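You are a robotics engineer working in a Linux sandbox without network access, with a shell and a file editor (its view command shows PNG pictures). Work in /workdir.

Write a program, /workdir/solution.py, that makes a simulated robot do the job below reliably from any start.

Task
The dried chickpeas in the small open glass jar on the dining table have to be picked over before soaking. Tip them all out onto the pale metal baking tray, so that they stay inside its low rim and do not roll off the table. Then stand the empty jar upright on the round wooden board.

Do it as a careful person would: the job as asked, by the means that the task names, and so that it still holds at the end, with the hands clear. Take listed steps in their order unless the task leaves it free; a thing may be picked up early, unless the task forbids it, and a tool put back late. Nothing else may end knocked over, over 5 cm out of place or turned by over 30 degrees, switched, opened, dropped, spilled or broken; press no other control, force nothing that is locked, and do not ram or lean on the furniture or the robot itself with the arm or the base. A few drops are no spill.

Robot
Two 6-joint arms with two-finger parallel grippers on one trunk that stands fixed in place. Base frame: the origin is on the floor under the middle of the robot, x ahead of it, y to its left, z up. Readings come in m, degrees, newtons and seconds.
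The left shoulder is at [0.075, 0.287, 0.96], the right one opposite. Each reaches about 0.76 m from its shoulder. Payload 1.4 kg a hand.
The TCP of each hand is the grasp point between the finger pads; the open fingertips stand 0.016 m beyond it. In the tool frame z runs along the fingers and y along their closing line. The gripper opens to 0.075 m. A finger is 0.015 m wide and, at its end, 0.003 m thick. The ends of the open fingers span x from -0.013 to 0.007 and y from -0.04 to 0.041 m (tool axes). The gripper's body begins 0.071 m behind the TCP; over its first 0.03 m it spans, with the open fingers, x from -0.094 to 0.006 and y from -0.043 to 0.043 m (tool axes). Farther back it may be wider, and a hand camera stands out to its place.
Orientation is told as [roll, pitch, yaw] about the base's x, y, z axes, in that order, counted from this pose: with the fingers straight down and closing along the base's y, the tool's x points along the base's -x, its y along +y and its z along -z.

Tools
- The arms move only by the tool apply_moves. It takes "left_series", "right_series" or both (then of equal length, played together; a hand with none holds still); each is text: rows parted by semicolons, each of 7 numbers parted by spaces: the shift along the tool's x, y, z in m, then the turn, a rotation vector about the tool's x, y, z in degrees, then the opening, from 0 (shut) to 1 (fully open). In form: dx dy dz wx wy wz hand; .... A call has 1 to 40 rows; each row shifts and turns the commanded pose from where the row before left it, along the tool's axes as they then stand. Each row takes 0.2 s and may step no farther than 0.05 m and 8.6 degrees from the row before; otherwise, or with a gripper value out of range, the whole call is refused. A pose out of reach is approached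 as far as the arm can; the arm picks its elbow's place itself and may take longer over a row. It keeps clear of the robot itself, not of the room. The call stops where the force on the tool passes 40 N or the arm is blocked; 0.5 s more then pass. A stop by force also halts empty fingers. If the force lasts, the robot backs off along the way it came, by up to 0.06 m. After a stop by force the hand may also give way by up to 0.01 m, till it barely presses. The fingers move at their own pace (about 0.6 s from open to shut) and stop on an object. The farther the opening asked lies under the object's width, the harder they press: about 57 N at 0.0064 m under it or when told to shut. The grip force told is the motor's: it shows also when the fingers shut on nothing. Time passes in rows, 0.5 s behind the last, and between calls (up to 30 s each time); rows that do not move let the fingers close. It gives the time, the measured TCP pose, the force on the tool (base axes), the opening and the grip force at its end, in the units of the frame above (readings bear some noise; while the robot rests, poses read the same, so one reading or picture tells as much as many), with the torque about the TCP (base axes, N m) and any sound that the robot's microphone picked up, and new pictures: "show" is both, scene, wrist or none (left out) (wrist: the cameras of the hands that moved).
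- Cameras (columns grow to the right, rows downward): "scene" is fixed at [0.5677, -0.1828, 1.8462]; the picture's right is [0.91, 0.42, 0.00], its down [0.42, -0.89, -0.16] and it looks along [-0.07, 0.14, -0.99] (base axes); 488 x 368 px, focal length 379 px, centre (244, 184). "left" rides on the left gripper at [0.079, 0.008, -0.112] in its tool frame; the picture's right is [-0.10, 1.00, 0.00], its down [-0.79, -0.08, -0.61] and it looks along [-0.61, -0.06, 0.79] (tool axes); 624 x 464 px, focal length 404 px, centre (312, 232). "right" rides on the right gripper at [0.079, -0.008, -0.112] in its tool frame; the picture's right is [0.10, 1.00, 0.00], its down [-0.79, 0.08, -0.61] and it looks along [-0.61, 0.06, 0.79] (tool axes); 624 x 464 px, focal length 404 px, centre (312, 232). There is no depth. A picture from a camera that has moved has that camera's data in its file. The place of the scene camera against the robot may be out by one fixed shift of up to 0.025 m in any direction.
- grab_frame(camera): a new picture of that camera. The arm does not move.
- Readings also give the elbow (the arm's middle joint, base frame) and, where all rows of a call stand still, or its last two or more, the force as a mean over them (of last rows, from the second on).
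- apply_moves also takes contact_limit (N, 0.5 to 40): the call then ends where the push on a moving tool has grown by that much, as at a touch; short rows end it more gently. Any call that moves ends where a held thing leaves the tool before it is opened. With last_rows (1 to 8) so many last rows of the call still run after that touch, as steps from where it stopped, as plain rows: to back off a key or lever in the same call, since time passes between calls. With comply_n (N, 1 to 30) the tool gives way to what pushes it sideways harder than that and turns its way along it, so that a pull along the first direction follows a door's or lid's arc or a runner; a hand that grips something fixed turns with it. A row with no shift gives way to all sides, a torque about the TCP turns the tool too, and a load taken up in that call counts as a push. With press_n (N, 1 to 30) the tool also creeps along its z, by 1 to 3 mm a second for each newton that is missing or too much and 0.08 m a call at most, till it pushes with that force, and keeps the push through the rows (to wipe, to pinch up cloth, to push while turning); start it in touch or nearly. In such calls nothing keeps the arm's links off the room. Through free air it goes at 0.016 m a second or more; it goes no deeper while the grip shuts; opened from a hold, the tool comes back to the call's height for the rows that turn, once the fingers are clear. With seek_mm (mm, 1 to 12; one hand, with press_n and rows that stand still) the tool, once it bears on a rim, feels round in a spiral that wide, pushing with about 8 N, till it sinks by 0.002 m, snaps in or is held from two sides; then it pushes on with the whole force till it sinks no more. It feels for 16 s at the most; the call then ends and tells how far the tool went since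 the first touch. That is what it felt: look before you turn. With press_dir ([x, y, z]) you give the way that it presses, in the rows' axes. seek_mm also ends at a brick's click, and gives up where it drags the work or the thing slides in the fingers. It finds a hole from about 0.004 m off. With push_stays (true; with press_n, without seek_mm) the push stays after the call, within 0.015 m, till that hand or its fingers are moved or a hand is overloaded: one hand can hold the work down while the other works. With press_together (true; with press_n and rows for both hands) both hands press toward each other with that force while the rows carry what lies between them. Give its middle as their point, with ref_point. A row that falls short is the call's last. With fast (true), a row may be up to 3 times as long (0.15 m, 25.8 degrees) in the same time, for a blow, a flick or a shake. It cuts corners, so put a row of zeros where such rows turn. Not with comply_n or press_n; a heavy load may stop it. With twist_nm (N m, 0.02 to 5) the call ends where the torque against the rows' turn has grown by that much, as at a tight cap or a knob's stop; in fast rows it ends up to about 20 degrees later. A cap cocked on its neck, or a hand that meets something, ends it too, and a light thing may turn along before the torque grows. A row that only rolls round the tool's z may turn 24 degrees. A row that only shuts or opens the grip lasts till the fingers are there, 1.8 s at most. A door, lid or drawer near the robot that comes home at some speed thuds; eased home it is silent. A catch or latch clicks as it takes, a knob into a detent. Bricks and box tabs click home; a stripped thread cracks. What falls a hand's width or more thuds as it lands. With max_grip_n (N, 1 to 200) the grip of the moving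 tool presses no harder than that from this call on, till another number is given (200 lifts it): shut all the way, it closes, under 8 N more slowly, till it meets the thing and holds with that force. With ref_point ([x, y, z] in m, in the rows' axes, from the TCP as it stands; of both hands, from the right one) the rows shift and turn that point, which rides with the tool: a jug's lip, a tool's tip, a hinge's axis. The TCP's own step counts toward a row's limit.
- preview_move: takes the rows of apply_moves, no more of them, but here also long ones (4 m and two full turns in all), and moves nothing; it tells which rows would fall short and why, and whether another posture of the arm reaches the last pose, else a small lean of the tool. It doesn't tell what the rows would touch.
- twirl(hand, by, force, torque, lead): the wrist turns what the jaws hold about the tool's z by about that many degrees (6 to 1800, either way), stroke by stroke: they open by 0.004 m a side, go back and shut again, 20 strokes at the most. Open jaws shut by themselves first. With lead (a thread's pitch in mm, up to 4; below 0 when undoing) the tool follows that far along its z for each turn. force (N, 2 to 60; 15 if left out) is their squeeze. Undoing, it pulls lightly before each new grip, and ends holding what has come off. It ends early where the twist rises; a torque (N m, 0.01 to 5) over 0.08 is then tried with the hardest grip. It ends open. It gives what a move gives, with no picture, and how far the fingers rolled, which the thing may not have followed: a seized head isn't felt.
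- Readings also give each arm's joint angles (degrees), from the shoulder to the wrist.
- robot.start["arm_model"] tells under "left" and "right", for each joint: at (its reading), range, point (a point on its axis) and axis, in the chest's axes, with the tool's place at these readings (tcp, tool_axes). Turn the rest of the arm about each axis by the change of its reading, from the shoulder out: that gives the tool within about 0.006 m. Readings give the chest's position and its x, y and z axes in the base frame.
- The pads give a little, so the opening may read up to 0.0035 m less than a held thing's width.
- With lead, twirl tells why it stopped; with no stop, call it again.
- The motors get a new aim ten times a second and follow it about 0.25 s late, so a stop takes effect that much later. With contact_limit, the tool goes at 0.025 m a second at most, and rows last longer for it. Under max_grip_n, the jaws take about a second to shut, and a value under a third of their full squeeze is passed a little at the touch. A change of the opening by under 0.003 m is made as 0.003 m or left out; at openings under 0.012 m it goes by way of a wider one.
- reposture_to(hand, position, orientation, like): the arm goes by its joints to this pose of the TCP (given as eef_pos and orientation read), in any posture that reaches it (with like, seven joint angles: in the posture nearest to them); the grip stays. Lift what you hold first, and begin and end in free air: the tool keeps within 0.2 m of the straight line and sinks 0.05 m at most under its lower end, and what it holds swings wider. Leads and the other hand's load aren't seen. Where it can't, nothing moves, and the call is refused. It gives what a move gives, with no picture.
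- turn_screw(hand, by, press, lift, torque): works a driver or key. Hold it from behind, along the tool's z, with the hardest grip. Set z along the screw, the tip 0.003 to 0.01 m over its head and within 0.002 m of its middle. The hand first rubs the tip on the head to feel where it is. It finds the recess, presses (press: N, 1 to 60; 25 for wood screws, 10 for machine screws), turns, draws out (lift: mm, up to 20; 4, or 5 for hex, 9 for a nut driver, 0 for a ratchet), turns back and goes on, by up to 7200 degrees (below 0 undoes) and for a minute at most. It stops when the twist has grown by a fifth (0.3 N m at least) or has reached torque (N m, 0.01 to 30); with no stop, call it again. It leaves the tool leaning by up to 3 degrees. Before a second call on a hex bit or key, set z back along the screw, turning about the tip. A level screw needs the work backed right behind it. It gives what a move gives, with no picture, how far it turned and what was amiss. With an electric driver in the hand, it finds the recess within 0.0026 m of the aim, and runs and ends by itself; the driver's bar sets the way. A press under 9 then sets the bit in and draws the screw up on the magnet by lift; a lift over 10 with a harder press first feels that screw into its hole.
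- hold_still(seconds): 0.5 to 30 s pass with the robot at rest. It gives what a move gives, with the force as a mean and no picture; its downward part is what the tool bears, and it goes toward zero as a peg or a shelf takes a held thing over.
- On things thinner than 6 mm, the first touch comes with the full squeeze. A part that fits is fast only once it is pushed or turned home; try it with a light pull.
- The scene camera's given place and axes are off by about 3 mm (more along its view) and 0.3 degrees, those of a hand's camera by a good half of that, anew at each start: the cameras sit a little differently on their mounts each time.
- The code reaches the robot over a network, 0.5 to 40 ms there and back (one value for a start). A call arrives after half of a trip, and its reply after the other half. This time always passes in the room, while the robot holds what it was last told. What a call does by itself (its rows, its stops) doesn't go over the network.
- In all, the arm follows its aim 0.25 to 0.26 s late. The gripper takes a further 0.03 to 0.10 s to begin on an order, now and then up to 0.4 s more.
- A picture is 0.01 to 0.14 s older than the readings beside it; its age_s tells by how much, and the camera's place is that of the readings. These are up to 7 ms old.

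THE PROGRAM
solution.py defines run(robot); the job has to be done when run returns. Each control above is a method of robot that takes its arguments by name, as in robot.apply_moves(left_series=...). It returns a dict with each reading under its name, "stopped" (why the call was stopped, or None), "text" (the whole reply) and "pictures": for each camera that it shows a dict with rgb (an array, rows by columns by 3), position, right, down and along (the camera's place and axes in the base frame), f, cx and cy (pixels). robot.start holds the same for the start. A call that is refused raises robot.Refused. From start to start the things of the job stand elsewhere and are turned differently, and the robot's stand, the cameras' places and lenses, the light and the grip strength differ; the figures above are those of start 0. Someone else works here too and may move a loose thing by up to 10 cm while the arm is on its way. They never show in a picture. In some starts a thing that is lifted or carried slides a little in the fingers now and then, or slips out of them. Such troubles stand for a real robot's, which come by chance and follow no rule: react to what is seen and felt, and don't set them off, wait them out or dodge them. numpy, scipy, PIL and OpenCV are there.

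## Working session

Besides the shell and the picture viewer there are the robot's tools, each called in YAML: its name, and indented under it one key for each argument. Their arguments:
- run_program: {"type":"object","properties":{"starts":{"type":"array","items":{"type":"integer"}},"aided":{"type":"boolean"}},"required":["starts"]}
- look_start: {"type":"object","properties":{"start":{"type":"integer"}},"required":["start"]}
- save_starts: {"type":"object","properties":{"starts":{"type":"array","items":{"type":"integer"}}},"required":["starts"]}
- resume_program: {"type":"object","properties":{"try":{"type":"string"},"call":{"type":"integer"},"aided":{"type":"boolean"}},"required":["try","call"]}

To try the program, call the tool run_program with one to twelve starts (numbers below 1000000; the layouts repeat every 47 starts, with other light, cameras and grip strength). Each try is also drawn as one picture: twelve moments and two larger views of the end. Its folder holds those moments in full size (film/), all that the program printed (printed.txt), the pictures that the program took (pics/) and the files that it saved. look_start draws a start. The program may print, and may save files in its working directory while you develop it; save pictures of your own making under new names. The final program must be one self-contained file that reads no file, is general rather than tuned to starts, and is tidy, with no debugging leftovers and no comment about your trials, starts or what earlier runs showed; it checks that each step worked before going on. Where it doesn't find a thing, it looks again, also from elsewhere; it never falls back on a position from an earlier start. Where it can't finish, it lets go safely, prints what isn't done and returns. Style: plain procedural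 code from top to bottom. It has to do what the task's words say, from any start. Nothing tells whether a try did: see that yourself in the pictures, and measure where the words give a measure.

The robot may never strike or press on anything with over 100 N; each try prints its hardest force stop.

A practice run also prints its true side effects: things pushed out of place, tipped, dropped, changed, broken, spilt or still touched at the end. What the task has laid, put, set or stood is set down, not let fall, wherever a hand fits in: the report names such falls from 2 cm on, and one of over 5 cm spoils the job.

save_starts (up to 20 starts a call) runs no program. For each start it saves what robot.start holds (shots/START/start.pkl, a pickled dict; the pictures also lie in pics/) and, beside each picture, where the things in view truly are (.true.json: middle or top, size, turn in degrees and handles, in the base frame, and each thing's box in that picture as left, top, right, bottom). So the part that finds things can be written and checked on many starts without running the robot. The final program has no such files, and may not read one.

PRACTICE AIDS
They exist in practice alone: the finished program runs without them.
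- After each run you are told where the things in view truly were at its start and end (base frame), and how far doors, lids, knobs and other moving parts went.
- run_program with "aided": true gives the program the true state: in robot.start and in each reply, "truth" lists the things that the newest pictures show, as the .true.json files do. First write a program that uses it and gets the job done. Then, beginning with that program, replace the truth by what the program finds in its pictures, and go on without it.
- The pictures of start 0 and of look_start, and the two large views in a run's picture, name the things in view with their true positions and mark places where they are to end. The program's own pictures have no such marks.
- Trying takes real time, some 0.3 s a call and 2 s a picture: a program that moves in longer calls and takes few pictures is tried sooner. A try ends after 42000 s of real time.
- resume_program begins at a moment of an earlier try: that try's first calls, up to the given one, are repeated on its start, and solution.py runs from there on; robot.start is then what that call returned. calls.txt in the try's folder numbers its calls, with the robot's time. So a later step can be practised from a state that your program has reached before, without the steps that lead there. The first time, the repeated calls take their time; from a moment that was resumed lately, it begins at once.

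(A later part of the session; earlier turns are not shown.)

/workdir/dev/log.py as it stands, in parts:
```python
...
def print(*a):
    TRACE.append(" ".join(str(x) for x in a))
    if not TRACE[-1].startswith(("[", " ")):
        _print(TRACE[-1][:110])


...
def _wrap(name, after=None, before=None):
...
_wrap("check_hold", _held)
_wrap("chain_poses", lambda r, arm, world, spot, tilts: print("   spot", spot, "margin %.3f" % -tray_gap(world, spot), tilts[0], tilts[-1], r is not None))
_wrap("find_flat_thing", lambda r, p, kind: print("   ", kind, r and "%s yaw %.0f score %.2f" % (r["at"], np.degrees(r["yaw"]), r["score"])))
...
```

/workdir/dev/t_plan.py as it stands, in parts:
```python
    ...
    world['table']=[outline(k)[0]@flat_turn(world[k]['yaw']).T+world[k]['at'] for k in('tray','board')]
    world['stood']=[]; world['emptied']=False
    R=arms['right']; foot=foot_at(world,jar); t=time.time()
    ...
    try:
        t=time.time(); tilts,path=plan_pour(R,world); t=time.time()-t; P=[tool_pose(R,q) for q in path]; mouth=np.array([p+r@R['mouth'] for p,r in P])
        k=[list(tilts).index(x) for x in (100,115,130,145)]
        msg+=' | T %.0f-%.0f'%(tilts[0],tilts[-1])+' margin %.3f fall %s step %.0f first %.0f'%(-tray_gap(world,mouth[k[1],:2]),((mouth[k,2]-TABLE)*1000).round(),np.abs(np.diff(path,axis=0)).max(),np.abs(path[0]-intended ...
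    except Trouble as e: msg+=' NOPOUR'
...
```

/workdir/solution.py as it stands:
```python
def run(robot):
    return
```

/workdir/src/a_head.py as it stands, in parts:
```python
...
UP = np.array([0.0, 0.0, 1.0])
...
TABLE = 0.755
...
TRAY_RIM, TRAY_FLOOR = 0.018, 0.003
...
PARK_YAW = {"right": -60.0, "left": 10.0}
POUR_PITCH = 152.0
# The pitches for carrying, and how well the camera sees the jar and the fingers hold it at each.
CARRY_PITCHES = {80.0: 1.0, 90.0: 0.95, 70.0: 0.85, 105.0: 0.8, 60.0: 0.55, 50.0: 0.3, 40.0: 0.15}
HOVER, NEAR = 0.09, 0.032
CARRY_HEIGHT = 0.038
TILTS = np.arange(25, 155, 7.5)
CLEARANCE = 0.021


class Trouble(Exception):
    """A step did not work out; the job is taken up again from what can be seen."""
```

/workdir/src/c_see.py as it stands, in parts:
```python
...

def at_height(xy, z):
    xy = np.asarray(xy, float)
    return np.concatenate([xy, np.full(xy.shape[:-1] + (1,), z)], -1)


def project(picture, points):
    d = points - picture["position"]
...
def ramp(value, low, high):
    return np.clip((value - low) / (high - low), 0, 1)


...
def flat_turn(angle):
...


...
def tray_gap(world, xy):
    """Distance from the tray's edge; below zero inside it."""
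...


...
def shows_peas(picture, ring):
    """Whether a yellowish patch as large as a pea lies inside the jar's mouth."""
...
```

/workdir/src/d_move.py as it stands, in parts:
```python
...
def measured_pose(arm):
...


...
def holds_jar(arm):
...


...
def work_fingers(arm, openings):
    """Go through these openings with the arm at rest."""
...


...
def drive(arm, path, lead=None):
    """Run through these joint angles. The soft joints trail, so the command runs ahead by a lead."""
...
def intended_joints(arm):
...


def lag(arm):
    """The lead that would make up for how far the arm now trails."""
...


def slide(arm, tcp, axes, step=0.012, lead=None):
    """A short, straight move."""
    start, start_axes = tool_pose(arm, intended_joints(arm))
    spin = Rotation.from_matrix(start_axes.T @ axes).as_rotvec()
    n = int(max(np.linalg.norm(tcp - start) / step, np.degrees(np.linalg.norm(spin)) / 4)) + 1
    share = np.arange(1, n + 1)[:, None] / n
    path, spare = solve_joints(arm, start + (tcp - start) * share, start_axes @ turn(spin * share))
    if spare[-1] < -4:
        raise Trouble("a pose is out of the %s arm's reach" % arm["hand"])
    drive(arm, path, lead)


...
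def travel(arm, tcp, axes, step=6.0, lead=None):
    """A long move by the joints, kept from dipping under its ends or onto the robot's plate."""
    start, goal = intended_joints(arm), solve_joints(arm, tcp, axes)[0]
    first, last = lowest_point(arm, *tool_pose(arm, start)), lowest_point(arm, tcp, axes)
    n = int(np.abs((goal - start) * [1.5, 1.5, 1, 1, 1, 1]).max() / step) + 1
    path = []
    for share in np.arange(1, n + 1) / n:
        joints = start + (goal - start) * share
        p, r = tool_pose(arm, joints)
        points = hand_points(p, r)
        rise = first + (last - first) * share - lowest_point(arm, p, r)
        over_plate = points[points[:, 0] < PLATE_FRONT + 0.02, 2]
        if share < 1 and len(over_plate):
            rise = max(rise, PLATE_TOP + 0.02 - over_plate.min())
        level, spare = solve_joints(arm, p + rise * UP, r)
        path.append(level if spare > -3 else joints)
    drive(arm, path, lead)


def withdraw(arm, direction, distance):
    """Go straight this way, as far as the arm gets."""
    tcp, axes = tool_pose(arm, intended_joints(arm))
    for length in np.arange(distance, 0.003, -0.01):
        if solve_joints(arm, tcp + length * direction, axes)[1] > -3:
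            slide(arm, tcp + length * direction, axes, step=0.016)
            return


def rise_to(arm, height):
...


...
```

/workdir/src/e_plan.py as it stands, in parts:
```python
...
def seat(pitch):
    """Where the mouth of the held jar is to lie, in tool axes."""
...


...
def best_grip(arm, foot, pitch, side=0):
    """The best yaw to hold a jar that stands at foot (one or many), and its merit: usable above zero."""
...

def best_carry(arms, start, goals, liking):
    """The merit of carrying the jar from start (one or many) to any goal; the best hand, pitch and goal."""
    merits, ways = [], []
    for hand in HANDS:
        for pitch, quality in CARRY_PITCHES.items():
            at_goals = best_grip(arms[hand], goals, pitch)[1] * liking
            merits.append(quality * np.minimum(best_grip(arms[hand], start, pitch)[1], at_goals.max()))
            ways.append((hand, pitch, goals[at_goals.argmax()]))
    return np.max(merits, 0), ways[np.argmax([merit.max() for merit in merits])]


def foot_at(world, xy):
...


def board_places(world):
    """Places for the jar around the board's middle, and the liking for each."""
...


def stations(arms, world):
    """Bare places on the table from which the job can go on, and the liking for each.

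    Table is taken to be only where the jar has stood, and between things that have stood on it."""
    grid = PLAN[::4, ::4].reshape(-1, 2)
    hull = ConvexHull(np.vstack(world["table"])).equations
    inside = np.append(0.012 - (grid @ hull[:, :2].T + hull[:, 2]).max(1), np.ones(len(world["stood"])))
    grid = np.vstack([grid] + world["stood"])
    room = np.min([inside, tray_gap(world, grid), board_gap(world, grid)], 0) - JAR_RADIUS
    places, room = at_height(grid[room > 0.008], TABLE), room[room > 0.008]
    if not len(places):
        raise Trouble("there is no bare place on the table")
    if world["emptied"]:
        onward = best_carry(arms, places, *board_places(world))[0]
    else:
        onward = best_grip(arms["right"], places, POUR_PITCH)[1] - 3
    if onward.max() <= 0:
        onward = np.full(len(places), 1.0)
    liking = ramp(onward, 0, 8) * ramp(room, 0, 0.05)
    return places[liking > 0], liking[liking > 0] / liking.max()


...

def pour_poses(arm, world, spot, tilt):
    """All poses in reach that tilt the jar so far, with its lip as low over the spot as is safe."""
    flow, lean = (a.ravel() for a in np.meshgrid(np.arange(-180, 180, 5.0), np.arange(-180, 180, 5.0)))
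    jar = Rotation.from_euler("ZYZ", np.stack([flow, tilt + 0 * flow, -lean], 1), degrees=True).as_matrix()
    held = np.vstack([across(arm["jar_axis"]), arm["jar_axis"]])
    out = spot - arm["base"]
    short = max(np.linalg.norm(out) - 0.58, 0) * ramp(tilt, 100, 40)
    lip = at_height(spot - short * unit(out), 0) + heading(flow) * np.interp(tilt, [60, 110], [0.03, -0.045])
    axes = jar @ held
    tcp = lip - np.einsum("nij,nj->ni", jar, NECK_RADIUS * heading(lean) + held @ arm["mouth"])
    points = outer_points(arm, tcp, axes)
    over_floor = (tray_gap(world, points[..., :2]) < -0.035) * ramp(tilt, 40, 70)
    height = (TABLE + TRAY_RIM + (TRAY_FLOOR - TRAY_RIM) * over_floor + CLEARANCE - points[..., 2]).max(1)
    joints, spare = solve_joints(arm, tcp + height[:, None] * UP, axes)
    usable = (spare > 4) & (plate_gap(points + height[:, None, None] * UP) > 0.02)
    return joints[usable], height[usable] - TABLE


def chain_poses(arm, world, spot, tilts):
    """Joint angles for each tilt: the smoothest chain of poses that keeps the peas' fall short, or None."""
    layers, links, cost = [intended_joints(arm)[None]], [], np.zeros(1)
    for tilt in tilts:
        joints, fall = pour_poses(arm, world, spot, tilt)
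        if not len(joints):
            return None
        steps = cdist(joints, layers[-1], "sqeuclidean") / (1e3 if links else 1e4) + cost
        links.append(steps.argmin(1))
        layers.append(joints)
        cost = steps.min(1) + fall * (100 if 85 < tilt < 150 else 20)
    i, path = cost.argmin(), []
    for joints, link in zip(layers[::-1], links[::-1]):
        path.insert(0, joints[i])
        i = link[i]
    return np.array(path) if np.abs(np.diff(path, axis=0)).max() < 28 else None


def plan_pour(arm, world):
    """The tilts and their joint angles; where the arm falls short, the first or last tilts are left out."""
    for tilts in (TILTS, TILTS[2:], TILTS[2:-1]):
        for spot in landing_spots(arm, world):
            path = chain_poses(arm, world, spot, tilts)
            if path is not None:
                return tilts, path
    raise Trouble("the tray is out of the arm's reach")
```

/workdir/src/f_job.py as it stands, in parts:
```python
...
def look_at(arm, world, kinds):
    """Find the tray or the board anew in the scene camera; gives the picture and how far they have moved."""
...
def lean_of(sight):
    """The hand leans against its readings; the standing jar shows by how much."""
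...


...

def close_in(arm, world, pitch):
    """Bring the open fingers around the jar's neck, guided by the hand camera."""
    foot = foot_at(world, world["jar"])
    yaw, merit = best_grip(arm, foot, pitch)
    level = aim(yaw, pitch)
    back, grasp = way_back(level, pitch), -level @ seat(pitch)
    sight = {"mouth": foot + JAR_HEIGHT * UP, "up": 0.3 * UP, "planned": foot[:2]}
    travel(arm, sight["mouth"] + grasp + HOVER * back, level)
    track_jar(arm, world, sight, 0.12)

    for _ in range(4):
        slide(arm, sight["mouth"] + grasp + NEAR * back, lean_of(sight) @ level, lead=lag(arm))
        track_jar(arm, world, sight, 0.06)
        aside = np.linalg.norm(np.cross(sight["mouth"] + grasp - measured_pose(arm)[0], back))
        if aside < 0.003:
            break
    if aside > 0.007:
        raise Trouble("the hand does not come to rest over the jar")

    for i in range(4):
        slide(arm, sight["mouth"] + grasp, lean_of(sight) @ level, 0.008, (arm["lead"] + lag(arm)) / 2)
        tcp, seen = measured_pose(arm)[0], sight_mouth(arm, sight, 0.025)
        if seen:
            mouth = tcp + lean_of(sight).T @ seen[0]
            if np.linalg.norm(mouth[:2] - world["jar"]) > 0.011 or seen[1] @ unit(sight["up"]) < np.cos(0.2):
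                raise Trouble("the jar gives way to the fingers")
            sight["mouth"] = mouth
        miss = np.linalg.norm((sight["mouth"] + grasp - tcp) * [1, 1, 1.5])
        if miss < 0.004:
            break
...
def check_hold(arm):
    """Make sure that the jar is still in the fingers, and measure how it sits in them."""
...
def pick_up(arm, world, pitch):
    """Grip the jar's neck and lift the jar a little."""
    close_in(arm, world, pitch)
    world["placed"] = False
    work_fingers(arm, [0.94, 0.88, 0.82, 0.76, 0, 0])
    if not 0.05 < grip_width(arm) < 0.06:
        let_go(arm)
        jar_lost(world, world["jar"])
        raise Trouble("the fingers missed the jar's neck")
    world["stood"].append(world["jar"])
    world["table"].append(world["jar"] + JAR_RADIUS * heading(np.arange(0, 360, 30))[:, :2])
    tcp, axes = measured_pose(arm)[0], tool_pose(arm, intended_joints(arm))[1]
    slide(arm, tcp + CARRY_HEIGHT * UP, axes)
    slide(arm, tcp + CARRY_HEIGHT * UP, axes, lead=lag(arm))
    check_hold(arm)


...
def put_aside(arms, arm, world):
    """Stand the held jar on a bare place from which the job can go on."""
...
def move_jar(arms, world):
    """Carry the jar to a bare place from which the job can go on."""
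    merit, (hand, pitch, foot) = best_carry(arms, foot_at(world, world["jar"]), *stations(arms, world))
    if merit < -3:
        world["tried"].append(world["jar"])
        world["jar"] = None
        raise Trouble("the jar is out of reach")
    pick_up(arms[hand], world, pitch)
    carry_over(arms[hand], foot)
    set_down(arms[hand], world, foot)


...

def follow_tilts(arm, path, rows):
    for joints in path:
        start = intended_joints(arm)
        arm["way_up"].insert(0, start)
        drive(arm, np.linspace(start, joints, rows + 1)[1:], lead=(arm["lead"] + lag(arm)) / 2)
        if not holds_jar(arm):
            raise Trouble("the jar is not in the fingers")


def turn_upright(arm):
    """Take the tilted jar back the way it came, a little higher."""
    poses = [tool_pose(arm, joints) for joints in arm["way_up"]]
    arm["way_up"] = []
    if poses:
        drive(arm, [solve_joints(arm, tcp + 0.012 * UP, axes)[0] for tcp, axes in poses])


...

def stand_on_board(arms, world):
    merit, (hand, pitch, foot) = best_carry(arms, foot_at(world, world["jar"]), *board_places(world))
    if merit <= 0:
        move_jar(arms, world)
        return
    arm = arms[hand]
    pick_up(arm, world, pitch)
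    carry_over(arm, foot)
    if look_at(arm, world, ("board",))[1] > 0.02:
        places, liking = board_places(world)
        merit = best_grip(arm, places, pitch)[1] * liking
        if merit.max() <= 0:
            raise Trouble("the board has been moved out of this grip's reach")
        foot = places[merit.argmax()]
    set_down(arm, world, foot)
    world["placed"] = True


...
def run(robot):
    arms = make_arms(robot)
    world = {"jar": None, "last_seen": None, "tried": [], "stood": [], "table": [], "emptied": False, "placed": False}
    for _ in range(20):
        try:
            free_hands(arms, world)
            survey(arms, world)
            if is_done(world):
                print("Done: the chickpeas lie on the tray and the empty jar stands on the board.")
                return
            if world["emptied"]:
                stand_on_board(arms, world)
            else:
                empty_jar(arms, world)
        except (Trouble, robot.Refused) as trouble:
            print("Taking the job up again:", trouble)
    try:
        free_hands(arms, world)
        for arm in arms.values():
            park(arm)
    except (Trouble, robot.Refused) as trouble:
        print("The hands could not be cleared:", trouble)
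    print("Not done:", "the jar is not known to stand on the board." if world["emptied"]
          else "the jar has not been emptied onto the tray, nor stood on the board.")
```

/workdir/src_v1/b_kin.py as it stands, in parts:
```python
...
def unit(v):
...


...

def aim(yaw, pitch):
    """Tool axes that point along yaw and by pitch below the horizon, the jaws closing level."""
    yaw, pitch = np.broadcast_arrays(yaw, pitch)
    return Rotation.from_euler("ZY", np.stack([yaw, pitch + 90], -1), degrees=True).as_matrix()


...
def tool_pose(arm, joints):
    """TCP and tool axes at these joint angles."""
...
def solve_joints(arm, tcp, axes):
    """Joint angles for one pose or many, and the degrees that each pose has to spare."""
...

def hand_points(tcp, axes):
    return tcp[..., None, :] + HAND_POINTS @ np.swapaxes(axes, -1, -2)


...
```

View /tmp/m.png

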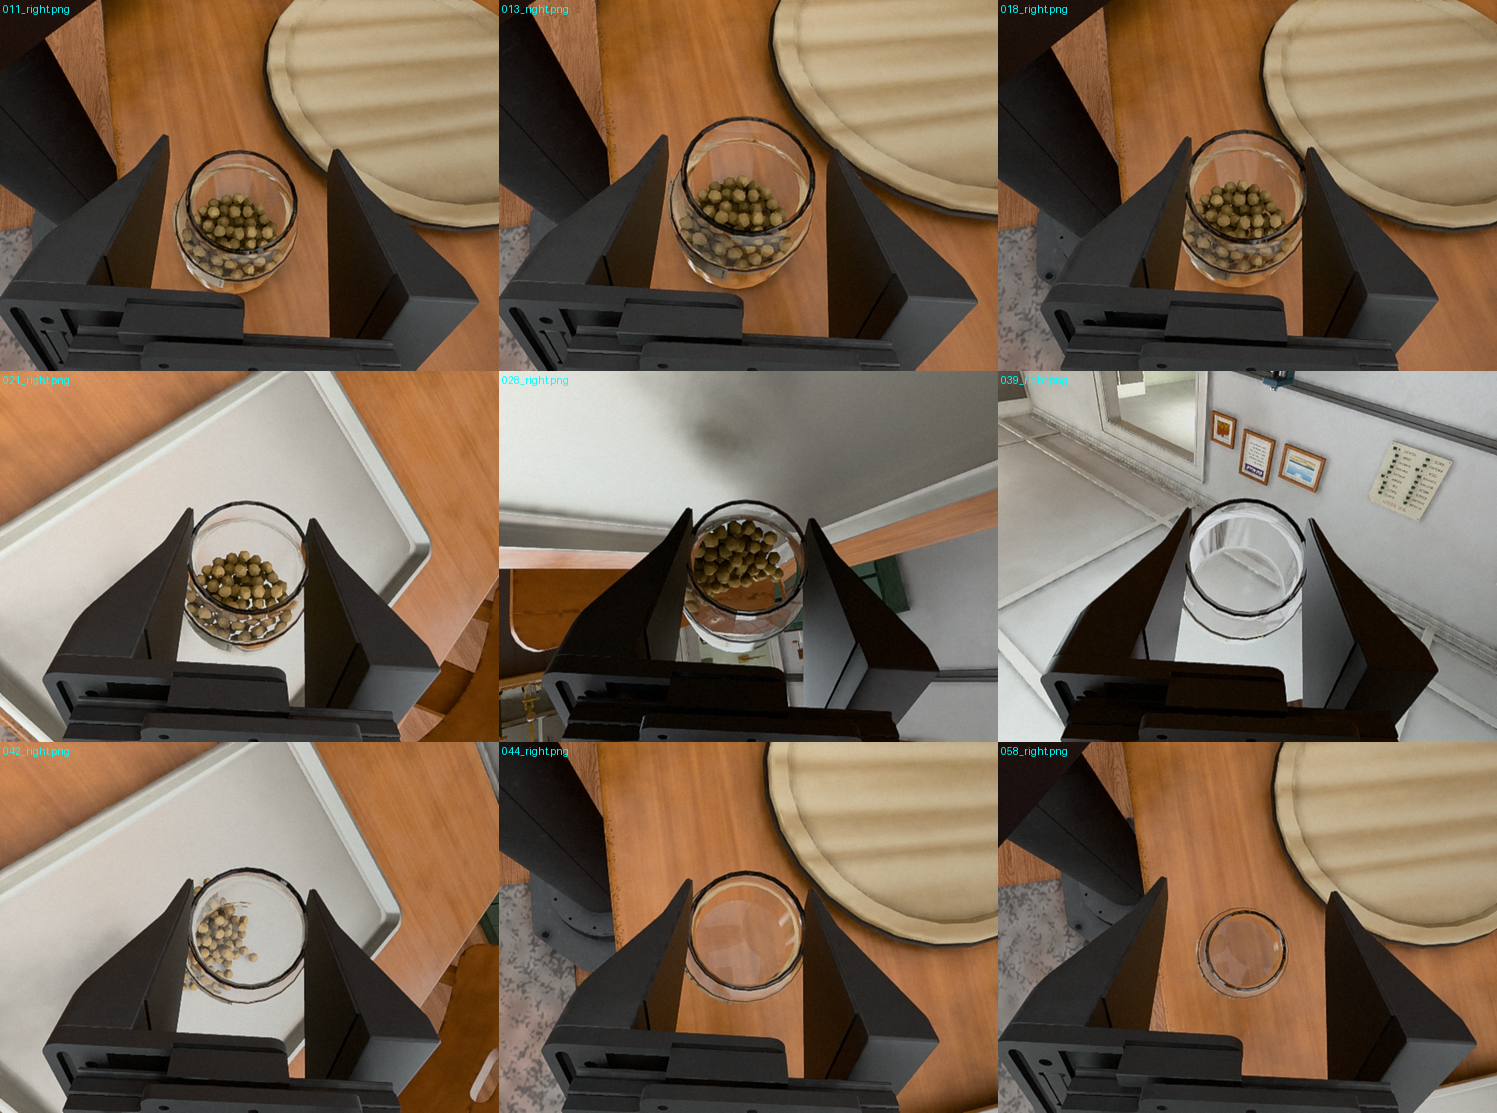

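```bash
cd /workdir; python3 - <<'E'
def sub(f,a,b):
    s=open(f).read(); assert s.count(a)==1,(f,a,s.count(a)); open(f,'w').write(s.replace(a,b))
sub('src/a_head.py','CLEARANCE = 0.021\n','SPREAD = 0.05\n')
sub('src/a_head.py','POUR_PITCH = 152.0\n','POUR_PITCH, POUR_MERIT = 152.0, 4\n')

f='src/b_kin.py'
sub(f,'''def hand_points(''','''def within_reach(arm, tcp, axes):
    """This place, drawn toward the arm's base by the little that it may take to reach it."""
    places = tcp + np.arange(0, 0.05, 0.004)[:, None] * unit(at_height(arm["base"], tcp[2]) - tcp)
    return places[np.argmax(solve_joints(arm, places, axes)[1] > 0)]


def hand_points(''')
sub(f,'''def aim(yaw''','''def at_height(xy, z):
    xy = np.asarray(xy, float)
    return np.concatenate([xy, np.full(xy.shape[:-1] + (1,), z)], -1)


def aim(yaw''')
sub('src/c_see.py','''def at_height(xy, z):
    xy = np.asarray(xy, float)
    return np.concatenate([xy, np.full(xy.shape[:-1] + (1,), z)], -1)


''','')

f='src/d_move.py'
sub(f,'''    start, goal = intended_joints(arm), solve_joints(arm, tcp, axes)[0]
''','''    start, goal = intended_joints(arm), solve_joints(arm, within_reach(arm, tcp, axes), axes)[0]
''')
sub(f,'''        level, spare = solve_joints(arm, p + rise * UP, r)
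''','''        level, spare = solve_joints(arm, within_reach(arm, p + rise * UP, r), r)
''')
sub(f,'''        if solve_joints(arm, tcp + length * direction, axes)[1] > -3:
            slide(arm, tcp + length * direction, axes, step=0.016)
            return
''','''        if solve_joints(arm, tcp + length * direction, axes)[1] > -3:
            slide(arm, tcp + length * direction, axes, step=0.016)
            return
''')

f='src/e_plan.py'
sub(f,'def best_carry(arms, start, goals, liking):','def best_carry(arms, world, start, goals, liking):')
sub(f,'''            merits.append(quality * np.minimum(best_grip(arms[hand], start, pitch)[1], at_goals.max()))
''','''            merit = np.minimum(best_grip(arms[hand], start, pitch)[1], at_goals.max())
            merits.append(merit * quality * trust(world, hand, pitch))
''')
sub(f,'''def best_carry(''','''def trust(world, hand, pitch):
    """A grip counts for less each time it has failed where the jar now stands."""
    return 0.6 ** world["failed"].count((hand, pitch))


def best_carry(''')
sub(f,'best_carry(arms, places, *board_places(world))','best_carry(arms, world, places, *board_places(world))')
sub(f,'POUR_PITCH)[1] - 3','POUR_PITCH)[1] - POUR_MERIT')
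sub(f,'''    over_floor = (tray_gap(world, points[..., :2]) < -0.035) * ramp(tilt, 40, 70)
    height = (TABLE + TRAY_RIM + (TRAY_FLOOR - TRAY_RIM) * over_floor + CLEARANCE - points[..., 2]).max(1)
''','''    height = TABLE + CARRY_HEIGHT - points[..., 2].min(1)
''')
sub(f,'def pour_poses(arm, world, spot, tilt):','def pour_poses(arm, spot, tilt):')
sub(f,'def chain_poses(arm, world, spot, tilts):','def chain_poses(arm, spot, tilts):')
sub(f,'pour_poses(arm, world, spot, tilt)','pour_poses(arm, spot, tilt)')
sub(f,'chain_poses(arm, world, spot, tilts)','chain_poses(arm, spot, tilts)')
sub(f,'''def plan_pour(arm, world):
    """The tilts and their joint angles; where the arm falls short, the first or last tilts are left out."""''','''def spreading_swings(arm, world, spot):
    """How far the arm's first joint may swing to either side with the peas still landing well inside the rim."""
    out = spot - arm["base"]
    angles = np.linspace(-SPREAD, SPREAD, 21) / np.linalg.norm(out)
    margins = np.array([-tray_gap(world, arm["base"] + flat_turn(angle) @ out) for angle in angles])
    return np.degrees(angles[margins >= min(0.07, margins.max())][[0, -1]]) * arm["sign"][0]


def plan_pour(arm, world):
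    """The tilts, their joint angles and the swings; where the arm falls short, first or last tilts are left out."""''')
sub(f,'return tilts, path\n','return tilts, path, spreading_swings(arm, world, spot)\n')

f='src/f_job.py'
sub(f,'''    yaw, merit = best_grip(arm, foot, pitch)
    level = aim(yaw, pitch)
''','''    level = aim(best_grip(arm, foot, pitch)[0], pitch)
''')
sub(f,'''    for _ in range(4):
        slide(arm, sight["mouth"] + grasp + NEAR * back, lean_of(sight) @ level, lead=lag(arm))
''','''    for _ in range(4):
        slide(arm, sight["mouth"] + grasp + NEAR * back, lean_of(sight) @ level, 0.01, mended_lead(arm))
''')
sub(f,'''    for i in range(4):
        slide(arm, sight["mouth"] + grasp, lean_of(sight) @ level, 0.008, (arm["lead"] + lag(arm)) / 2)
''','''    for _ in range(4):
        slide(arm, sight["mouth"] + grasp, lean_of(sight) @ level, 0.008, mended_lead(arm))
''')
sub(f,'lead=(arm["lead"] + lag(arm)) / 2)','mended_lead(arm))')
sub('src/d_move.py','''def slide(''','''def mended_lead(arm):
    return 0.4 * arm["lead"] + 0.6 * lag(arm)


def slide(''')
sub(f,'''    close_in(arm, world, pitch)
    world["placed"] = False
    work_fingers(arm, [0.94, 0.88, 0.82, 0.76, 0, 0])
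''','''    world["failed"].append((arm["hand"], pitch))
    close_in(arm, world, pitch)
    world["placed"] = False
    # Nearly shut, the fingers are seated on the jar's shoulder, or they would ride up off the short neck.
    work_fingers(arm, [0.94, 0.88, 0.83, 0.78])
    withdraw(arm, -UP, 0.007)
    work_fingers(arm, [0.73, 0, 0])
''')
sub(f,'''    tcp, axes = measured_pose(arm)[0], tool_pose(arm, intended_joints(arm))[1]
    slide(arm, tcp + CARRY_HEIGHT * UP, axes)
    slide(arm, tcp + CARRY_HEIGHT * UP, axes, lead=lag(arm))
''','''    world["failed"] = []
    axes = tool_pose(arm, intended_joints(arm))[1]
    lifted = within_reach(arm, measured_pose(arm)[0] + CARRY_HEIGHT * UP, axes)
    slide(arm, lifted, axes)
    slide(arm, lifted, axes, lead=lag(arm))
''')
sub(f,'best_carry(arms, foot_at(world, world["jar"]), *stations','best_carry(arms, world, foot_at(world, world["jar"]), *stations')
sub(f,'best_carry(arms, foot_at(world, world["jar"]), *board','best_carry(arms, world, foot_at(world, world["jar"]), *board')
s=open(f).read()
i=s.index('def follow_tilts'); j=s.index('def stand_on_board')
s=s[:i]+'''def follow_tilts(arm, path, rows, swings=(0,)):
    for i, joints in enumerate(path):
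        goal = joints + [swings[i % len(swings)], 0, 0, 0, 0, 0]
        drive(arm, np.linspace(intended_joints(arm), goal, rows + 1)[1:], mended_lead(arm))
        if not holds_jar(arm):
            raise Trouble("the jar is not in the fingers")
        arm["way_up"].insert(0, joints)


def turn_upright(arm):
    """Take the tilted jar back the way it came, a little higher."""
    poses = [tool_pose(arm, joints) for joints in arm["way_up"]]
    arm["way_up"] = []
    if poses:
        drive(arm, [solve_joints(arm, tcp + 0.01 * UP, axes)[0] for tcp, axes in poses])


def check_seat(arm, world):
    """A jar that has slid to the fingertips is better gripped anew before it is tipped."""
    if (seat(POUR_PITCH) - arm["mouth"]) @ arm["jar_axis"] > 0.009 and world["regrips"] < 2:
        world["regrips"] += 1
        raise Trouble("the jar has slid to the fingertips")


def pour(arm, world):
    """Tip the held jar slowly over the tray till its mouth shows no more peas; tells whether it did.

    The jar swings from side to side meanwhile, so that the peas do not heap up higher than the rim."""
    for _ in range(3):
        check_seat(arm, world)
        tilts, path, swings = plan_pour(arm, world)
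        travel(arm, *tool_pose(arm, path[0]), step=4)
        if look_at(arm, world, ("tray",))[1] < 0.015:
            break
    check_hold(arm)
    check_seat(arm, world)
    arm["way_up"] = [path[0]]
    follow_tilts(arm, path[tilts < 90][2::2], 4)
    follow_tilts(arm, path[tilts > 90], 7, swings)
    for _ in range(3):
        work_fingers(arm, [0] * 4)
        picture, ring = check_hold(arm)
        if not ring or not shows_peas(picture, ring):
            return True
        drive(arm, path[[-1, -2, -1, -2, -1]])
    return False


def empty_jar(arms, world):
    arm = arms["right"]
    if best_grip(arm, foot_at(world, world["jar"]), POUR_PITCH)[1] * trust(world, "right", POUR_PITCH) < POUR_MERIT:
        move_jar(arms, world)
        return
    pick_up(arm, world, POUR_PITCH)
    world["emptied"] = pour(arm, world)
    turn_upright(arm)
    check_hold(arm)
    put_aside(arms, arm, world)


'''+s[j:]
s=s.replace('''            turn_upright(arm)
            put_aside(arms, arm, world)
''','''            turn_upright(arm)
            rise_to(arm, TABLE + CARRY_HEIGHT)
            put_aside(arms, arm, world)
''')
s=s.replace('''    world = {"jar": None, "last_seen": None, "tried": [], "stood": [], "table": [], "emptied": False, "placed": False}
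''','''    world = {"jar": None, "last_seen": None, "tried": [], "stood": [], "table": [], "failed": [], "regrips": 0,
             "emptied": False, "placed": False}
''')
open(f,'w').write(s)

sub('dev/log.py','''lambda r, arm, world, spot, tilts: print("   spot", spot, "margin %.3f" % -tray_gap(world, spot), tilts[0], tilts[-1], r is not None))''','''lambda r, arm, spot, tilts: print("   spot", spot, tilts[0], tilts[-1], r is not None))
_wrap("spreading_swings", lambda r, arm, world, spot: print("   swings", r, "margin %.3f" % -tray_gap(world, spot)))''')
s=open('dev/t_plan.py').read()
s=s.replace("world['emptied']=False","world['emptied']=False; world['failed']=[]").replace('best_carry(arms,','best_carry(arms,world,').replace('if m<3','if m<POUR_MERIT').replace('tilts,path=plan','tilts,path,sw=plan').replace("msg+=' | T %.0f-%.0f'%(tilts[0],tilts[-1])","msg+=' | T %.0f-%.0f sw %s'%(tilts[0],tilts[-1],sw.round(1))")
open('dev/t_plan.py','w').write(s)
E
cd dev; python3 t_plan.py | cut -c1-215; cd ..; dev/build.sh log
```

```text
 0 pour 134 m 15.0 | T 25-152 sw [-4.6  4.6] margin 0.127 fall [ 68.  63.  87. 117.] step 14 first 22 | st [ 0.528 -0.022] room 0.048 carry 5.5 left 60.0 off 0.00 0.4s
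 1 pour -47 m 12.6 | T 25-152 sw [-4.6  4.6] margin 0.126 fall [ 68.  63.  87. 117.] step 14 first 34 | st [0.4  0.01] room 0.063 carry 10.0 left 80.0 off 0.00 0.4s
 2 pour -66 m 12.6 | T 25-152 sw [-4.8  4.8] margin 0.112 fall [ 68.  63.  87. 117.] step 13 first 32 | st [ 0.416 -0.022] room 0.054 carry 10.0 left 80.0 off 0.00 0.4s
 3 pour -58 m 12.6 | T 25-152 sw [-4.6  4.6] margin 0.125 fall [ 68.  63.  87. 117.] step 14 first 29 | st [ 0.464 -0.022] room 0.053 carry 8.5 left 70.0 off 0.00 0.5s
 4 pour -65 m 12.6 | T 25-152 sw [-4.7  4.7] margin 0.112 fall [ 68.  63.  87. 117.] step 14 first 33 | st [ 0.432 -0.054] room 0.060 carry 8.5 left 70.0 off 0.00 0.4s
 5 pour -57 m 12.6 | T 25-152 sw [-4.6  4.6] margin 0.125 fall [ 68.  63.  87. 117.] step 14 first 29 | st [0.448 0.01 ] room 0.051 carry 10.0 left 80.0 off 0.00 0.4s
 6 pour 147 m 15.0 | T 25-152 sw [-4.5  4.5] margin 0.113 fall [ 68.  63.  87. 117.] step 15 first 31 | st [0.448 0.042] room 0.058 carry 10.0 left 80.0 off 0.00 0.4s
 7 pour 137 m 15.0 | T 25-152 sw [-4.6  4.6] margin 0.123 fall [ 68.  63.  87. 117.] step 14 first 27 | st [ 0.48  -0.006] room 0.056 carry 8.5 left 70.0 off 0.00 0.4s
 8 pour 136 m 15.0 | T 25-152 sw [-4.6  4.6] margin 0.130 fall [ 68.  63.  87. 117.] step 14 first 41 | st [ 0.432 -0.07 ] room 0.064 carry 8.5 left 70.0 off 0.00 0.4s
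 9 pour -52 m 12.6 | T 25-152 sw [-4.6  4.6] margin 0.114 fall [ 68.  63.  87. 117.] step 14 first 31 | st [ 0.448 -0.006] room 0.063 carry 8.5 left 70.0 off 0.00 0.4s
10 pour 133 m 15.0 | T 25-152 sw [-4.3  4.3] margin 0.114 fall [ 73.  63.  87. 117.] step 14 first 22 | st [ 0.512 -0.038] room 0.053 carry 5.5 left 60.0 off 0.00 0.4s
11 pour -59 m 12.6 | T 25-152 sw [-4.6  4.6] margin 0.119 fall [ 68.  63.  87. 117.] step 14 first 24 | st [ 0.48  -0.022] room 0.064 carry 8.5 left 70.0 off 0.00 0.4s
12 pour 146 m 6.1 | T 25-152 sw [-4.6  4.6] margin 0.125 fall [ 68.  63.  87. 117.] step 14 first 21 | st [0.464 0.042] room 0.051 carry 10.0 left 80.0 off 0.00 0.4s
13 pour -57 m 12.6 | T 25-152 sw [-5.3  5.3] margin 0.124 fall [ 67.  63.  87. 117.] step 13 first 44 | st [ 0.432 -0.006] room 0.065 carry 4.2 left 60.0 off 0.04 0.4s
14 pour 142 m 4.1 | T 25-152 sw [-4.5  4.5] margin 0.117 fall [ 68.  63.  87. 117.] step 16 first 20 | st [ 0.528 -0.022] room 0.034 carry 5.5 left 60.0 off 0.00 0.4s
15 pour 138 m 15.0 | T 25-152 sw [-4.7  4.7] margin 0.118 fall [ 68.  63.  87. 117.] step 13 first 31 | st [ 0.464 -0.038] room 0.064 carry 8.5 left 70.0 off 0.00 0.4s
16 pour -57 m 12.6 | T 25-152 sw [-4.5  4.1] margin 0.127 fall [ 68.  63.  87. 117.] step 15 first 24 | st [0.48  0.026] room 0.062 carry 8.5 left 70.0 off 0.00 0.4s
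17 pour 143 m 15.0 | T 25-152 sw [-4.6  4.6] margin 0.118 fall [ 68.  63.  87. 117.] step 14 first 36 | st [ 0.419 -0.02 ] room 0.038 carry 10.0 left 80.0 off 0.00 0.4s
18 pour -82 m -15.8 MOVE 5.5 left 60.0 [0.48  0.058] m 13.8 | T 25-152 sw [-4.6  4.6] margin 0.124 fall [ 68.  63.  87. 117.] step 14 first 24 | st [0.48  0.058] room 0.052 carry 9.9 left 80.0 off 0.00 0.4s
19 pour -53 m 12.6 | T 25-152 sw [-4.7  4.7] margin 0.126 fall [ 68.  63.  87. 117.] step 14 first 26 | st [0.448 0.058] room 0.054 carry 10.0 left 80.0 off 0.00 0.4s
20 pour -48 m 1.3 MOVE 8.3 right 90.0 [ 0.304 -0.374] m 15.0 | T 25-152 sw [-5.8  5.8] margin 0.091 fall [ 67.  63.  87. 117.] step 13 first 44 | st [ 0.256 -0.358] room 0.065 carry 8.9 right 80.0 off 0.00 0.4s
21 pour -53 m 12.6 | T 25-152 sw [-4.6  4.6] margin 0.121 fall [ 68.  63.  87. 117.] step 14 first 25 | st [0.416 0.074] room 0.055 carry 10.0 left 80.0 off 0.00 0.4s
22 pour 133 m 15.0 | T 25-152 sw [-4.7  4.7] margin 0.120 fall [ 68.  63.  87. 117.] step 14 first 24 | st [ 0.496 -0.054] room 0.056 carry 5.5 left 60.0 off 0.00 0.4s
23 pour 133 m 15.0 | T 25-152 sw [-4.6  4.6] margin 0.127 fall [ 68.  63.  87. 117.] step 14 first 30 | st [ 0.496 -0.07 ] room 0.055 carry 5.5 left 60.0 off 0.00 0.4s
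24 pour -57 m 12.6 | T 25-152 sw [-4.4  4.4] margin 0.124 fall [ 71.  63.  87. 117.] step 13 first 26 | st [0.496 0.026] room 0.053 carry 8.5 left 70.0 off 0.00 0.4s
25 pour -63 m 12.6 | T 25-152 sw [-4.6  4.6] margin 0.117 fall [ 68.  63.  87. 117.] step 14 first 28 | st [ 0.464 -0.022] room 0.063 carry 8.5 left 70.0 off 0.00 0.4s
26 pour -63 m 12.6 | T 25-152 sw [-4.6  4.6] margin 0.112 fall [ 68.  63.  87. 117.] step 14 first 24 | st [ 0.48  -0.022] room 0.060 carry 8.5 left 70.0 off 0.00 0.4s
27 pour 134 m 15.0 | T 25-152 sw [-4.5  4.5] margin 0.114 fall [ 68.  63.  87. 117.] step 16 first 27 | st [ 0.512 -0.054] room 0.057 carry 5.5 left 60.0 off 0.00 0.4s
28 pour 143 m 3.8 MOVE 3.4 right 60.0 [ 0.544 -0.054] m 15.0 | T 25-152 sw [-4.6  4.6] margin 0.116 fall [ 68.  63.  87. 117.] step 14 first 22 | st [ 0.528 -0.038] room 0.042 carry 5.1 left 60.0 off 0.00 0.4s
29 pour -63 m 12.6 | T 25-152 sw [-4.5  4.5] margin 0.117 fall [ 68.  63.  87. 117.] step 14 first 38 | st [ 0.416 -0.006] room 0.053 carry 10.0 left 80.0 off 0.00 0.4s
30 pour 140 m 15.0 | T 25-152 sw [-4.4  4.4] margin 0.114 fall [ 73.  63.  87. 117.] step 13 first 24 | st [0.512 0.026] room 0.057 carry 8.5 left 70.0 off 0.00 0.4s
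31 pour -62 m 12.6 | T 25-152 sw [-4.7  4.7] margin 0.104 fall [ 68.  63.  87. 117.] step 14 first 41 | st [ 0.4   -0.038] room 0.052 carry 10.0 left 80.0 off 0.00 0.4s
32 pour -64 m 12.6 | T 25-152 sw [-4.6  4.6] margin 0.114 fall [ 68.  63.  87. 117.] step 14 first 42 | st [ 0.384 -0.022] room 0.060 carry 10.0 left 80.0 off 0.00 0.4s
33 pour -52 m 12.6 | T 25-152 sw [-4.6  4.6] margin 0.113 fall [ 68.  63.  87. 117.] step 14 first 32 | st [ 0.432 -0.006] room 0.050 carry 10.0 left 80.0 off 0.00 0.4s
34 pour -64 m 12.6 | T 25-152 sw [-4.6  4.6] margin 0.118 fall [ 68.  63.  87. 117.] step 14 first 31 | st [ 0.432 -0.006] room 0.056 carry 10.0 left 80.0 off 0.00 0.4s
35 pour 149 m 15.0 | T 25-152 sw [-4.6  4.6] margin 0.116 fall [ 68.  63.  87. 117.] step 14 first 25 | st [0.463 0.025] room 0.059 carry 8.7 left 80.0 off 0.00 0.4s
36 pour -56 m 12.6 | T 25-152 sw [-4.6  4.6] margin 0.115 fall [ 68.  63.  87. 117.] step 14 first 40 | st [ 0.4   -0.054] room 0.051 carry 8.5 left 70.0 off 0.00 0.4s
37 pour 142 m 15.0 | T 25-152 sw [-4.6  4.6] margin 0.123 fall [ 68.  63.  87. 117.] step 14 first 35 | st [ 0.42  -0.033] room 0.042 carry 8.5 left 70.0 off 0.00 0.4s
38 pour 143 m 15.0 | T 25-152 sw [-4.6  4.6] margin 0.120 fall [ 68.  63.  87. 117.] step 14 first 28 | st [0.448 0.026] room 0.048 carry 10.0 left 80.0 off 0.00 0.4s
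39 pour -58 m 12.6 | T 25-152 sw [-4.6  4.6] margin 0.121 fall [ 68.  63.  87. 117.] step 14 first 36 | st [0.4  0.01] room 0.069 carry 10.0 left 80.0 off 0.00 0.4s
40 pour -59 m 12.6 | T 25-152 sw [-4.7  4.7] margin 0.104 fall [ 68.  63.  87. 117.] step 14 first 35 | st [ 0.416 -0.054] room 0.061 carry 8.5 left 70.0 off 0.00 0.4s
41 pour 168 m 4.4 | T 25-152 sw [-5.3  5.3] margin 0.118 fall [ 67.  63.  87. 117.] step 13 first 48 | st [ 0.448 -0.006] room 0.065 carry 4.2 left 60.0 off 0.04 0.4s
42 pour 133 m 15.0 | T 25-152 sw [-4.6  4.6] margin 0.117 fall [ 68.  63.  87. 117.] step 14 first 27 | st [ 0.48  -0.022] room 0.051 carry 8.5 left 70.0 off 0.00 0.4s
43 pour -54 m 12.6 | T 25-152 sw [-4.5  4.1] margin 0.128 fall [ 68.  63.  87. 117.] step 15 first 26 | st [0.448 0.042] room 0.051 carry 10.0 left 80.0 off 0.00 0.4s
44 pour -45 m -6.1 MOVE 6.2 right 90.0 [ 0.288 -0.31 ] m 14.0 | T 25-152 sw [-6.4  6.4] margin 0.087 fall [ 67.  63.  87. 117.] step 15 first 52 | st [ 0.272 -0.31 ] room 0.054 carry 8.9 right 80.0 off 0.00 0.4s
45 pour -60 m 12.6 | T 25-152 sw [-4.6  4.6] margin 0.122 fall [ 68.  63.  87. 117.] step 14 first 22 | st [0.464 0.026] room 0.055 carry 8.6 left 80.0 off 0.00 0.4s
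46 pour 137 m 15.0 | T 25-152 sw [-4.6  4.1] margin 0.115 fall [ 68.  63.  87. 117.] step 14 first 22 | st [ 0.528 -0.022] room 0.048 carry 5.5 left 60.0 off 0.00 0.4s
```

```bash
cd /workdir && ls && cat dev/build.sh && wc -l src/*.py solution.py && cat src/a_head.py src/b_kin.py
```

```text
dev
pics
runs
shots
solution.py
src
src_v1
start0
#!/bin/bash
# build.sh [dev] -> solution.py
cd /workdir
python3 - "$@" <<'PY'
import glob,sys
parts=[open(f).read().strip('\n') for f in sorted(glob.glob('src/*.py'))]
if len(sys.argv)>1: parts+=[open('dev/%s.py'%a).read().strip('\n') for a in sys.argv[1:]]
open('solution.py','w').write('\n\n\n'.join(parts)+'\n')
PY
   50 src/a_head.py
   95 src/b_kin.py
  244 src/c_see.py
  152 src/d_move.py
  146 src/e_plan.py
  337 src/f_job.py
 1128 solution.py
 2152 total
"""Tip the chickpeas from the jar onto the baking tray, then stand the jar on the round board.

The scene camera finds tray, board and jar; the hand cameras measure the dark ring of the jar's
mouth. The jar is always held by its neck. A grip is told by the tool's yaw and by its pitch below
the horizon: 90 degrees is straight down, and beyond that the hand camera comes to lie on top.
"""
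import cv2
import numpy as np
from scipy.ndimage import map_coordinates
from scipy.optimize import least_squares
from scipy.spatial import ConvexHull
from scipy.spatial.distance import cdist
from scipy.spatial.transform import Rotation

HANDS = ("right", "left")
UP = np.array([0.0, 0.0, 1.0])

# The things of the job, in m.
TABLE = 0.755
TRAY_HALF = np.array([0.195, 0.135])
TRAY_RIM, TRAY_FLOOR = 0.018, 0.003
BOARD_RADIUS, BOARD_HEIGHT = 0.149, 0.016
JAR_HEIGHT, JAR_RADIUS, NECK_RADIUS, RING_RADIUS = 0.09, 0.036, 0.028, 0.0267

# The plate that carries the arms: its front edge and its top.
PLATE_FRONT, PLATE_TOP = 0.165, 0.89

# Points that enclose the fingers, the gripper's body, the camera and the wrist, in tool axes.
HAND_POINTS = np.array(
    [(x, y, 0.016) for x in (-0.010, 0.007) for y in (-0.036, 0.036)]
    + [(x, y, -0.058) for x in (-0.05, 0.006) for y in (-0.065, 0.065)]
    + [(-0.094, y, z) for y in (-0.05, 0.05) for z in (-0.06, -0.10)]
    + [(x, y, z) for x in (0.067, 0.094) for y in (-0.018, 0.018) for z in (-0.127, -0.10)]
    + [(-0.044 + 0.038 * np.cos(a), 0.038 * np.sin(a), z)
       for a in np.arange(8) * np.pi / 4 for z in (-0.13, -0.2)])

PARK_YAW = {"right": -60.0, "left": 10.0}
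POUR_PITCH, POUR_MERIT = 152.0, 4
# The pitches for carrying, and how well the camera sees the jar and the fingers hold it at each.
CARRY_PITCHES = {80.0: 1.0, 90.0: 0.95, 70.0: 0.85, 105.0: 0.8, 60.0: 0.55, 50.0: 0.3, 40.0: 0.15}
HOVER, NEAR = 0.09, 0.032
CARRY_HEIGHT = 0.038
TILTS = np.arange(25, 155, 7.5)
SPREAD = 0.05


class Trouble(Exception):
    """A step did not work out; the job is taken up again from what can be seen."""


# ---------------------------------------------------------------- the arms' geometry

def turn(vector):
    return Rotation.from_rotvec(vector).as_matrix()


def unit(v):
    return v / np.linalg.norm(v, axis=-1, keepdims=True)


def heading(degrees):
    a = np.radians(degrees)
    return np.stack([np.cos(a), np.sin(a), 0 * a], -1)


def at_height(xy, z):
    xy = np.asarray(xy, float)
    return np.concatenate([xy, np.full(xy.shape[:-1] + (1,), z)], -1)


def aim(yaw, pitch):
    """Tool axes that point along yaw and by pitch below the horizon, the jaws closing level."""
    yaw, pitch = np.broadcast_arrays(yaw, pitch)
    return Rotation.from_euler("ZY", np.stack([yaw, pitch + 90], -1), degrees=True).as_matrix()


def arm_geometry(start, hand):
    """Link lengths and joint signs, read off the arm model with the forearm set level."""
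    model, real = start["arm_model"][hand], [0, 1, 3, 4, 5, 6]
    points = np.vstack([np.array(model["point"])[real], model["tcp"]]) + start["chest position"]
    axes, tool = np.array(model["axis"])[real], np.array(model["tool_axes"]).T
    for i, angle in enumerate(np.radians([0, 0, 90, 0, 90, 0] - np.array(model["at"])[real])):
        r = turn(unit(axes[i]) * angle)
        points[i + 1:] = (points[i + 1:] - points[i]) @ r.T + points[i]
        axes[i + 1:] = axes[i + 1:] @ r.T
        tool = r @ tool
    wrist = np.array([points[4, 0], points[5, 1], points[5, 2]])
    fore = points[3] - points[2]
    return {"base": points[0, :2], "shoulder": (points[1, 0] - points[0, 0], points[1, 2]),
            "upper": points[2, 2] - points[1, 2], "fore": np.hypot(fore[0], fore[2]),
            "bend": np.arctan2(fore[2], fore[0]), "link": wrist[0] - points[3, 0],
            "wrist": tool.T @ (wrist - points[6]), "range": np.array(model["range"])[real],
            "sign": np.sign([axes[0, 2], axes[4, 2], axes[5, 0]])}


def tool_pose(arm, joints):
    """TCP and tool axes at these joint angles."""
    q, sign = np.radians(joints), arm["sign"]
    yaw, pitch, fore = sign[0] * q[0], q[1] + q[2] + q[3] - np.pi / 2, q[1] + q[2] - arm["bend"]
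    out = arm["upper"] * np.sin(q[1]) + arm["fore"] * np.sin(fore) + arm["link"] * np.cos(pitch)
    rise = arm["upper"] * np.cos(q[1]) + arm["fore"] * np.cos(fore) - arm["link"] * np.sin(pitch)
    axes = (turn([0, 0, yaw]) @ turn([0, pitch, 0]) @ turn([0, 0, sign[1] * (q[4] - np.pi / 2)])
            @ turn([sign[2] * q[5], 0, 0]) @ aim(0, 0))
    wrist = np.append(arm["base"] + (arm["shoulder"][0] + out) * np.array([np.cos(yaw), np.sin(yaw)]),
                      arm["shoulder"][1] + rise)
    return wrist - axes @ arm["wrist"], axes


def solve_joints(arm, tcp, axes):
    """Joint angles for one pose or many, and the degrees that each pose has to spare."""
    wrist = tcp + axes @ arm["wrist"]
    flat = wrist[..., :2] - arm["base"]
    yaw = np.arctan2(flat[..., 1], flat[..., 0])
    out, side = heading(np.degrees(yaw)), heading(np.degrees(yaw) + 90)
    fingers = axes[..., 2]
    swing = np.arcsin(np.clip((fingers * side).sum(-1), -1, 1))
    pitch = np.arctan2(-fingers[..., 2], (fingers * out).sum(-1))
    top = out * np.sin(pitch)[..., None] + UP * np.cos(pitch)[..., None]
    roll = np.arctan2((axes[..., 1] * top).sum(-1), -(axes[..., 0] * top).sum(-1))
    a = np.linalg.norm(flat, axis=-1) - arm["link"] * np.cos(pitch) - arm["shoulder"][0]
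    b = wrist[..., 2] + arm["link"] * np.sin(pitch) - arm["shoulder"][1]
    stretch = (a * a + b * b - arm["upper"] ** 2 - arm["fore"] ** 2) / (2 * arm["upper"] * arm["fore"])
    fold = np.arccos(np.clip(stretch, -1, 1))
    q2 = np.arctan2(a, b) - np.arctan2(arm["fore"] * np.sin(fold), arm["upper"] + arm["fore"] * np.cos(fold))
    q3, sign = fold + arm["bend"], arm["sign"]
    joints = np.degrees(np.stack([sign[0] * yaw, q2, q3, pitch - q2 - q3 + np.pi / 2,
                                  np.pi / 2 + sign[1] * swing, sign[2] * roll], -1))
    spare = np.minimum(joints - arm["range"][:, 0], arm["range"][:, 1] - joints).min(-1)
    return joints, np.minimum(spare, np.degrees(fold) - 15 - 100 * np.maximum(stretch - 1, 0))


def within_reach(arm, tcp, axes):
    """This place, drawn toward the arm's base by the little that it may take to reach it."""
    places = tcp + np.arange(0, 0.05, 0.004)[:, None] * unit(at_height(arm["base"], tcp[2]) - tcp)
    return places[np.argmax(solve_joints(arm, places, axes)[1] > 0)]


def hand_points(tcp, axes):
    return tcp[..., None, :] + HAND_POINTS @ np.swapaxes(axes, -1, -2)


def plate_gap(points):
    return np.maximum(points[..., 0] - PLATE_FRONT, points[..., 2] - PLATE_TOP).min(-1)
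```

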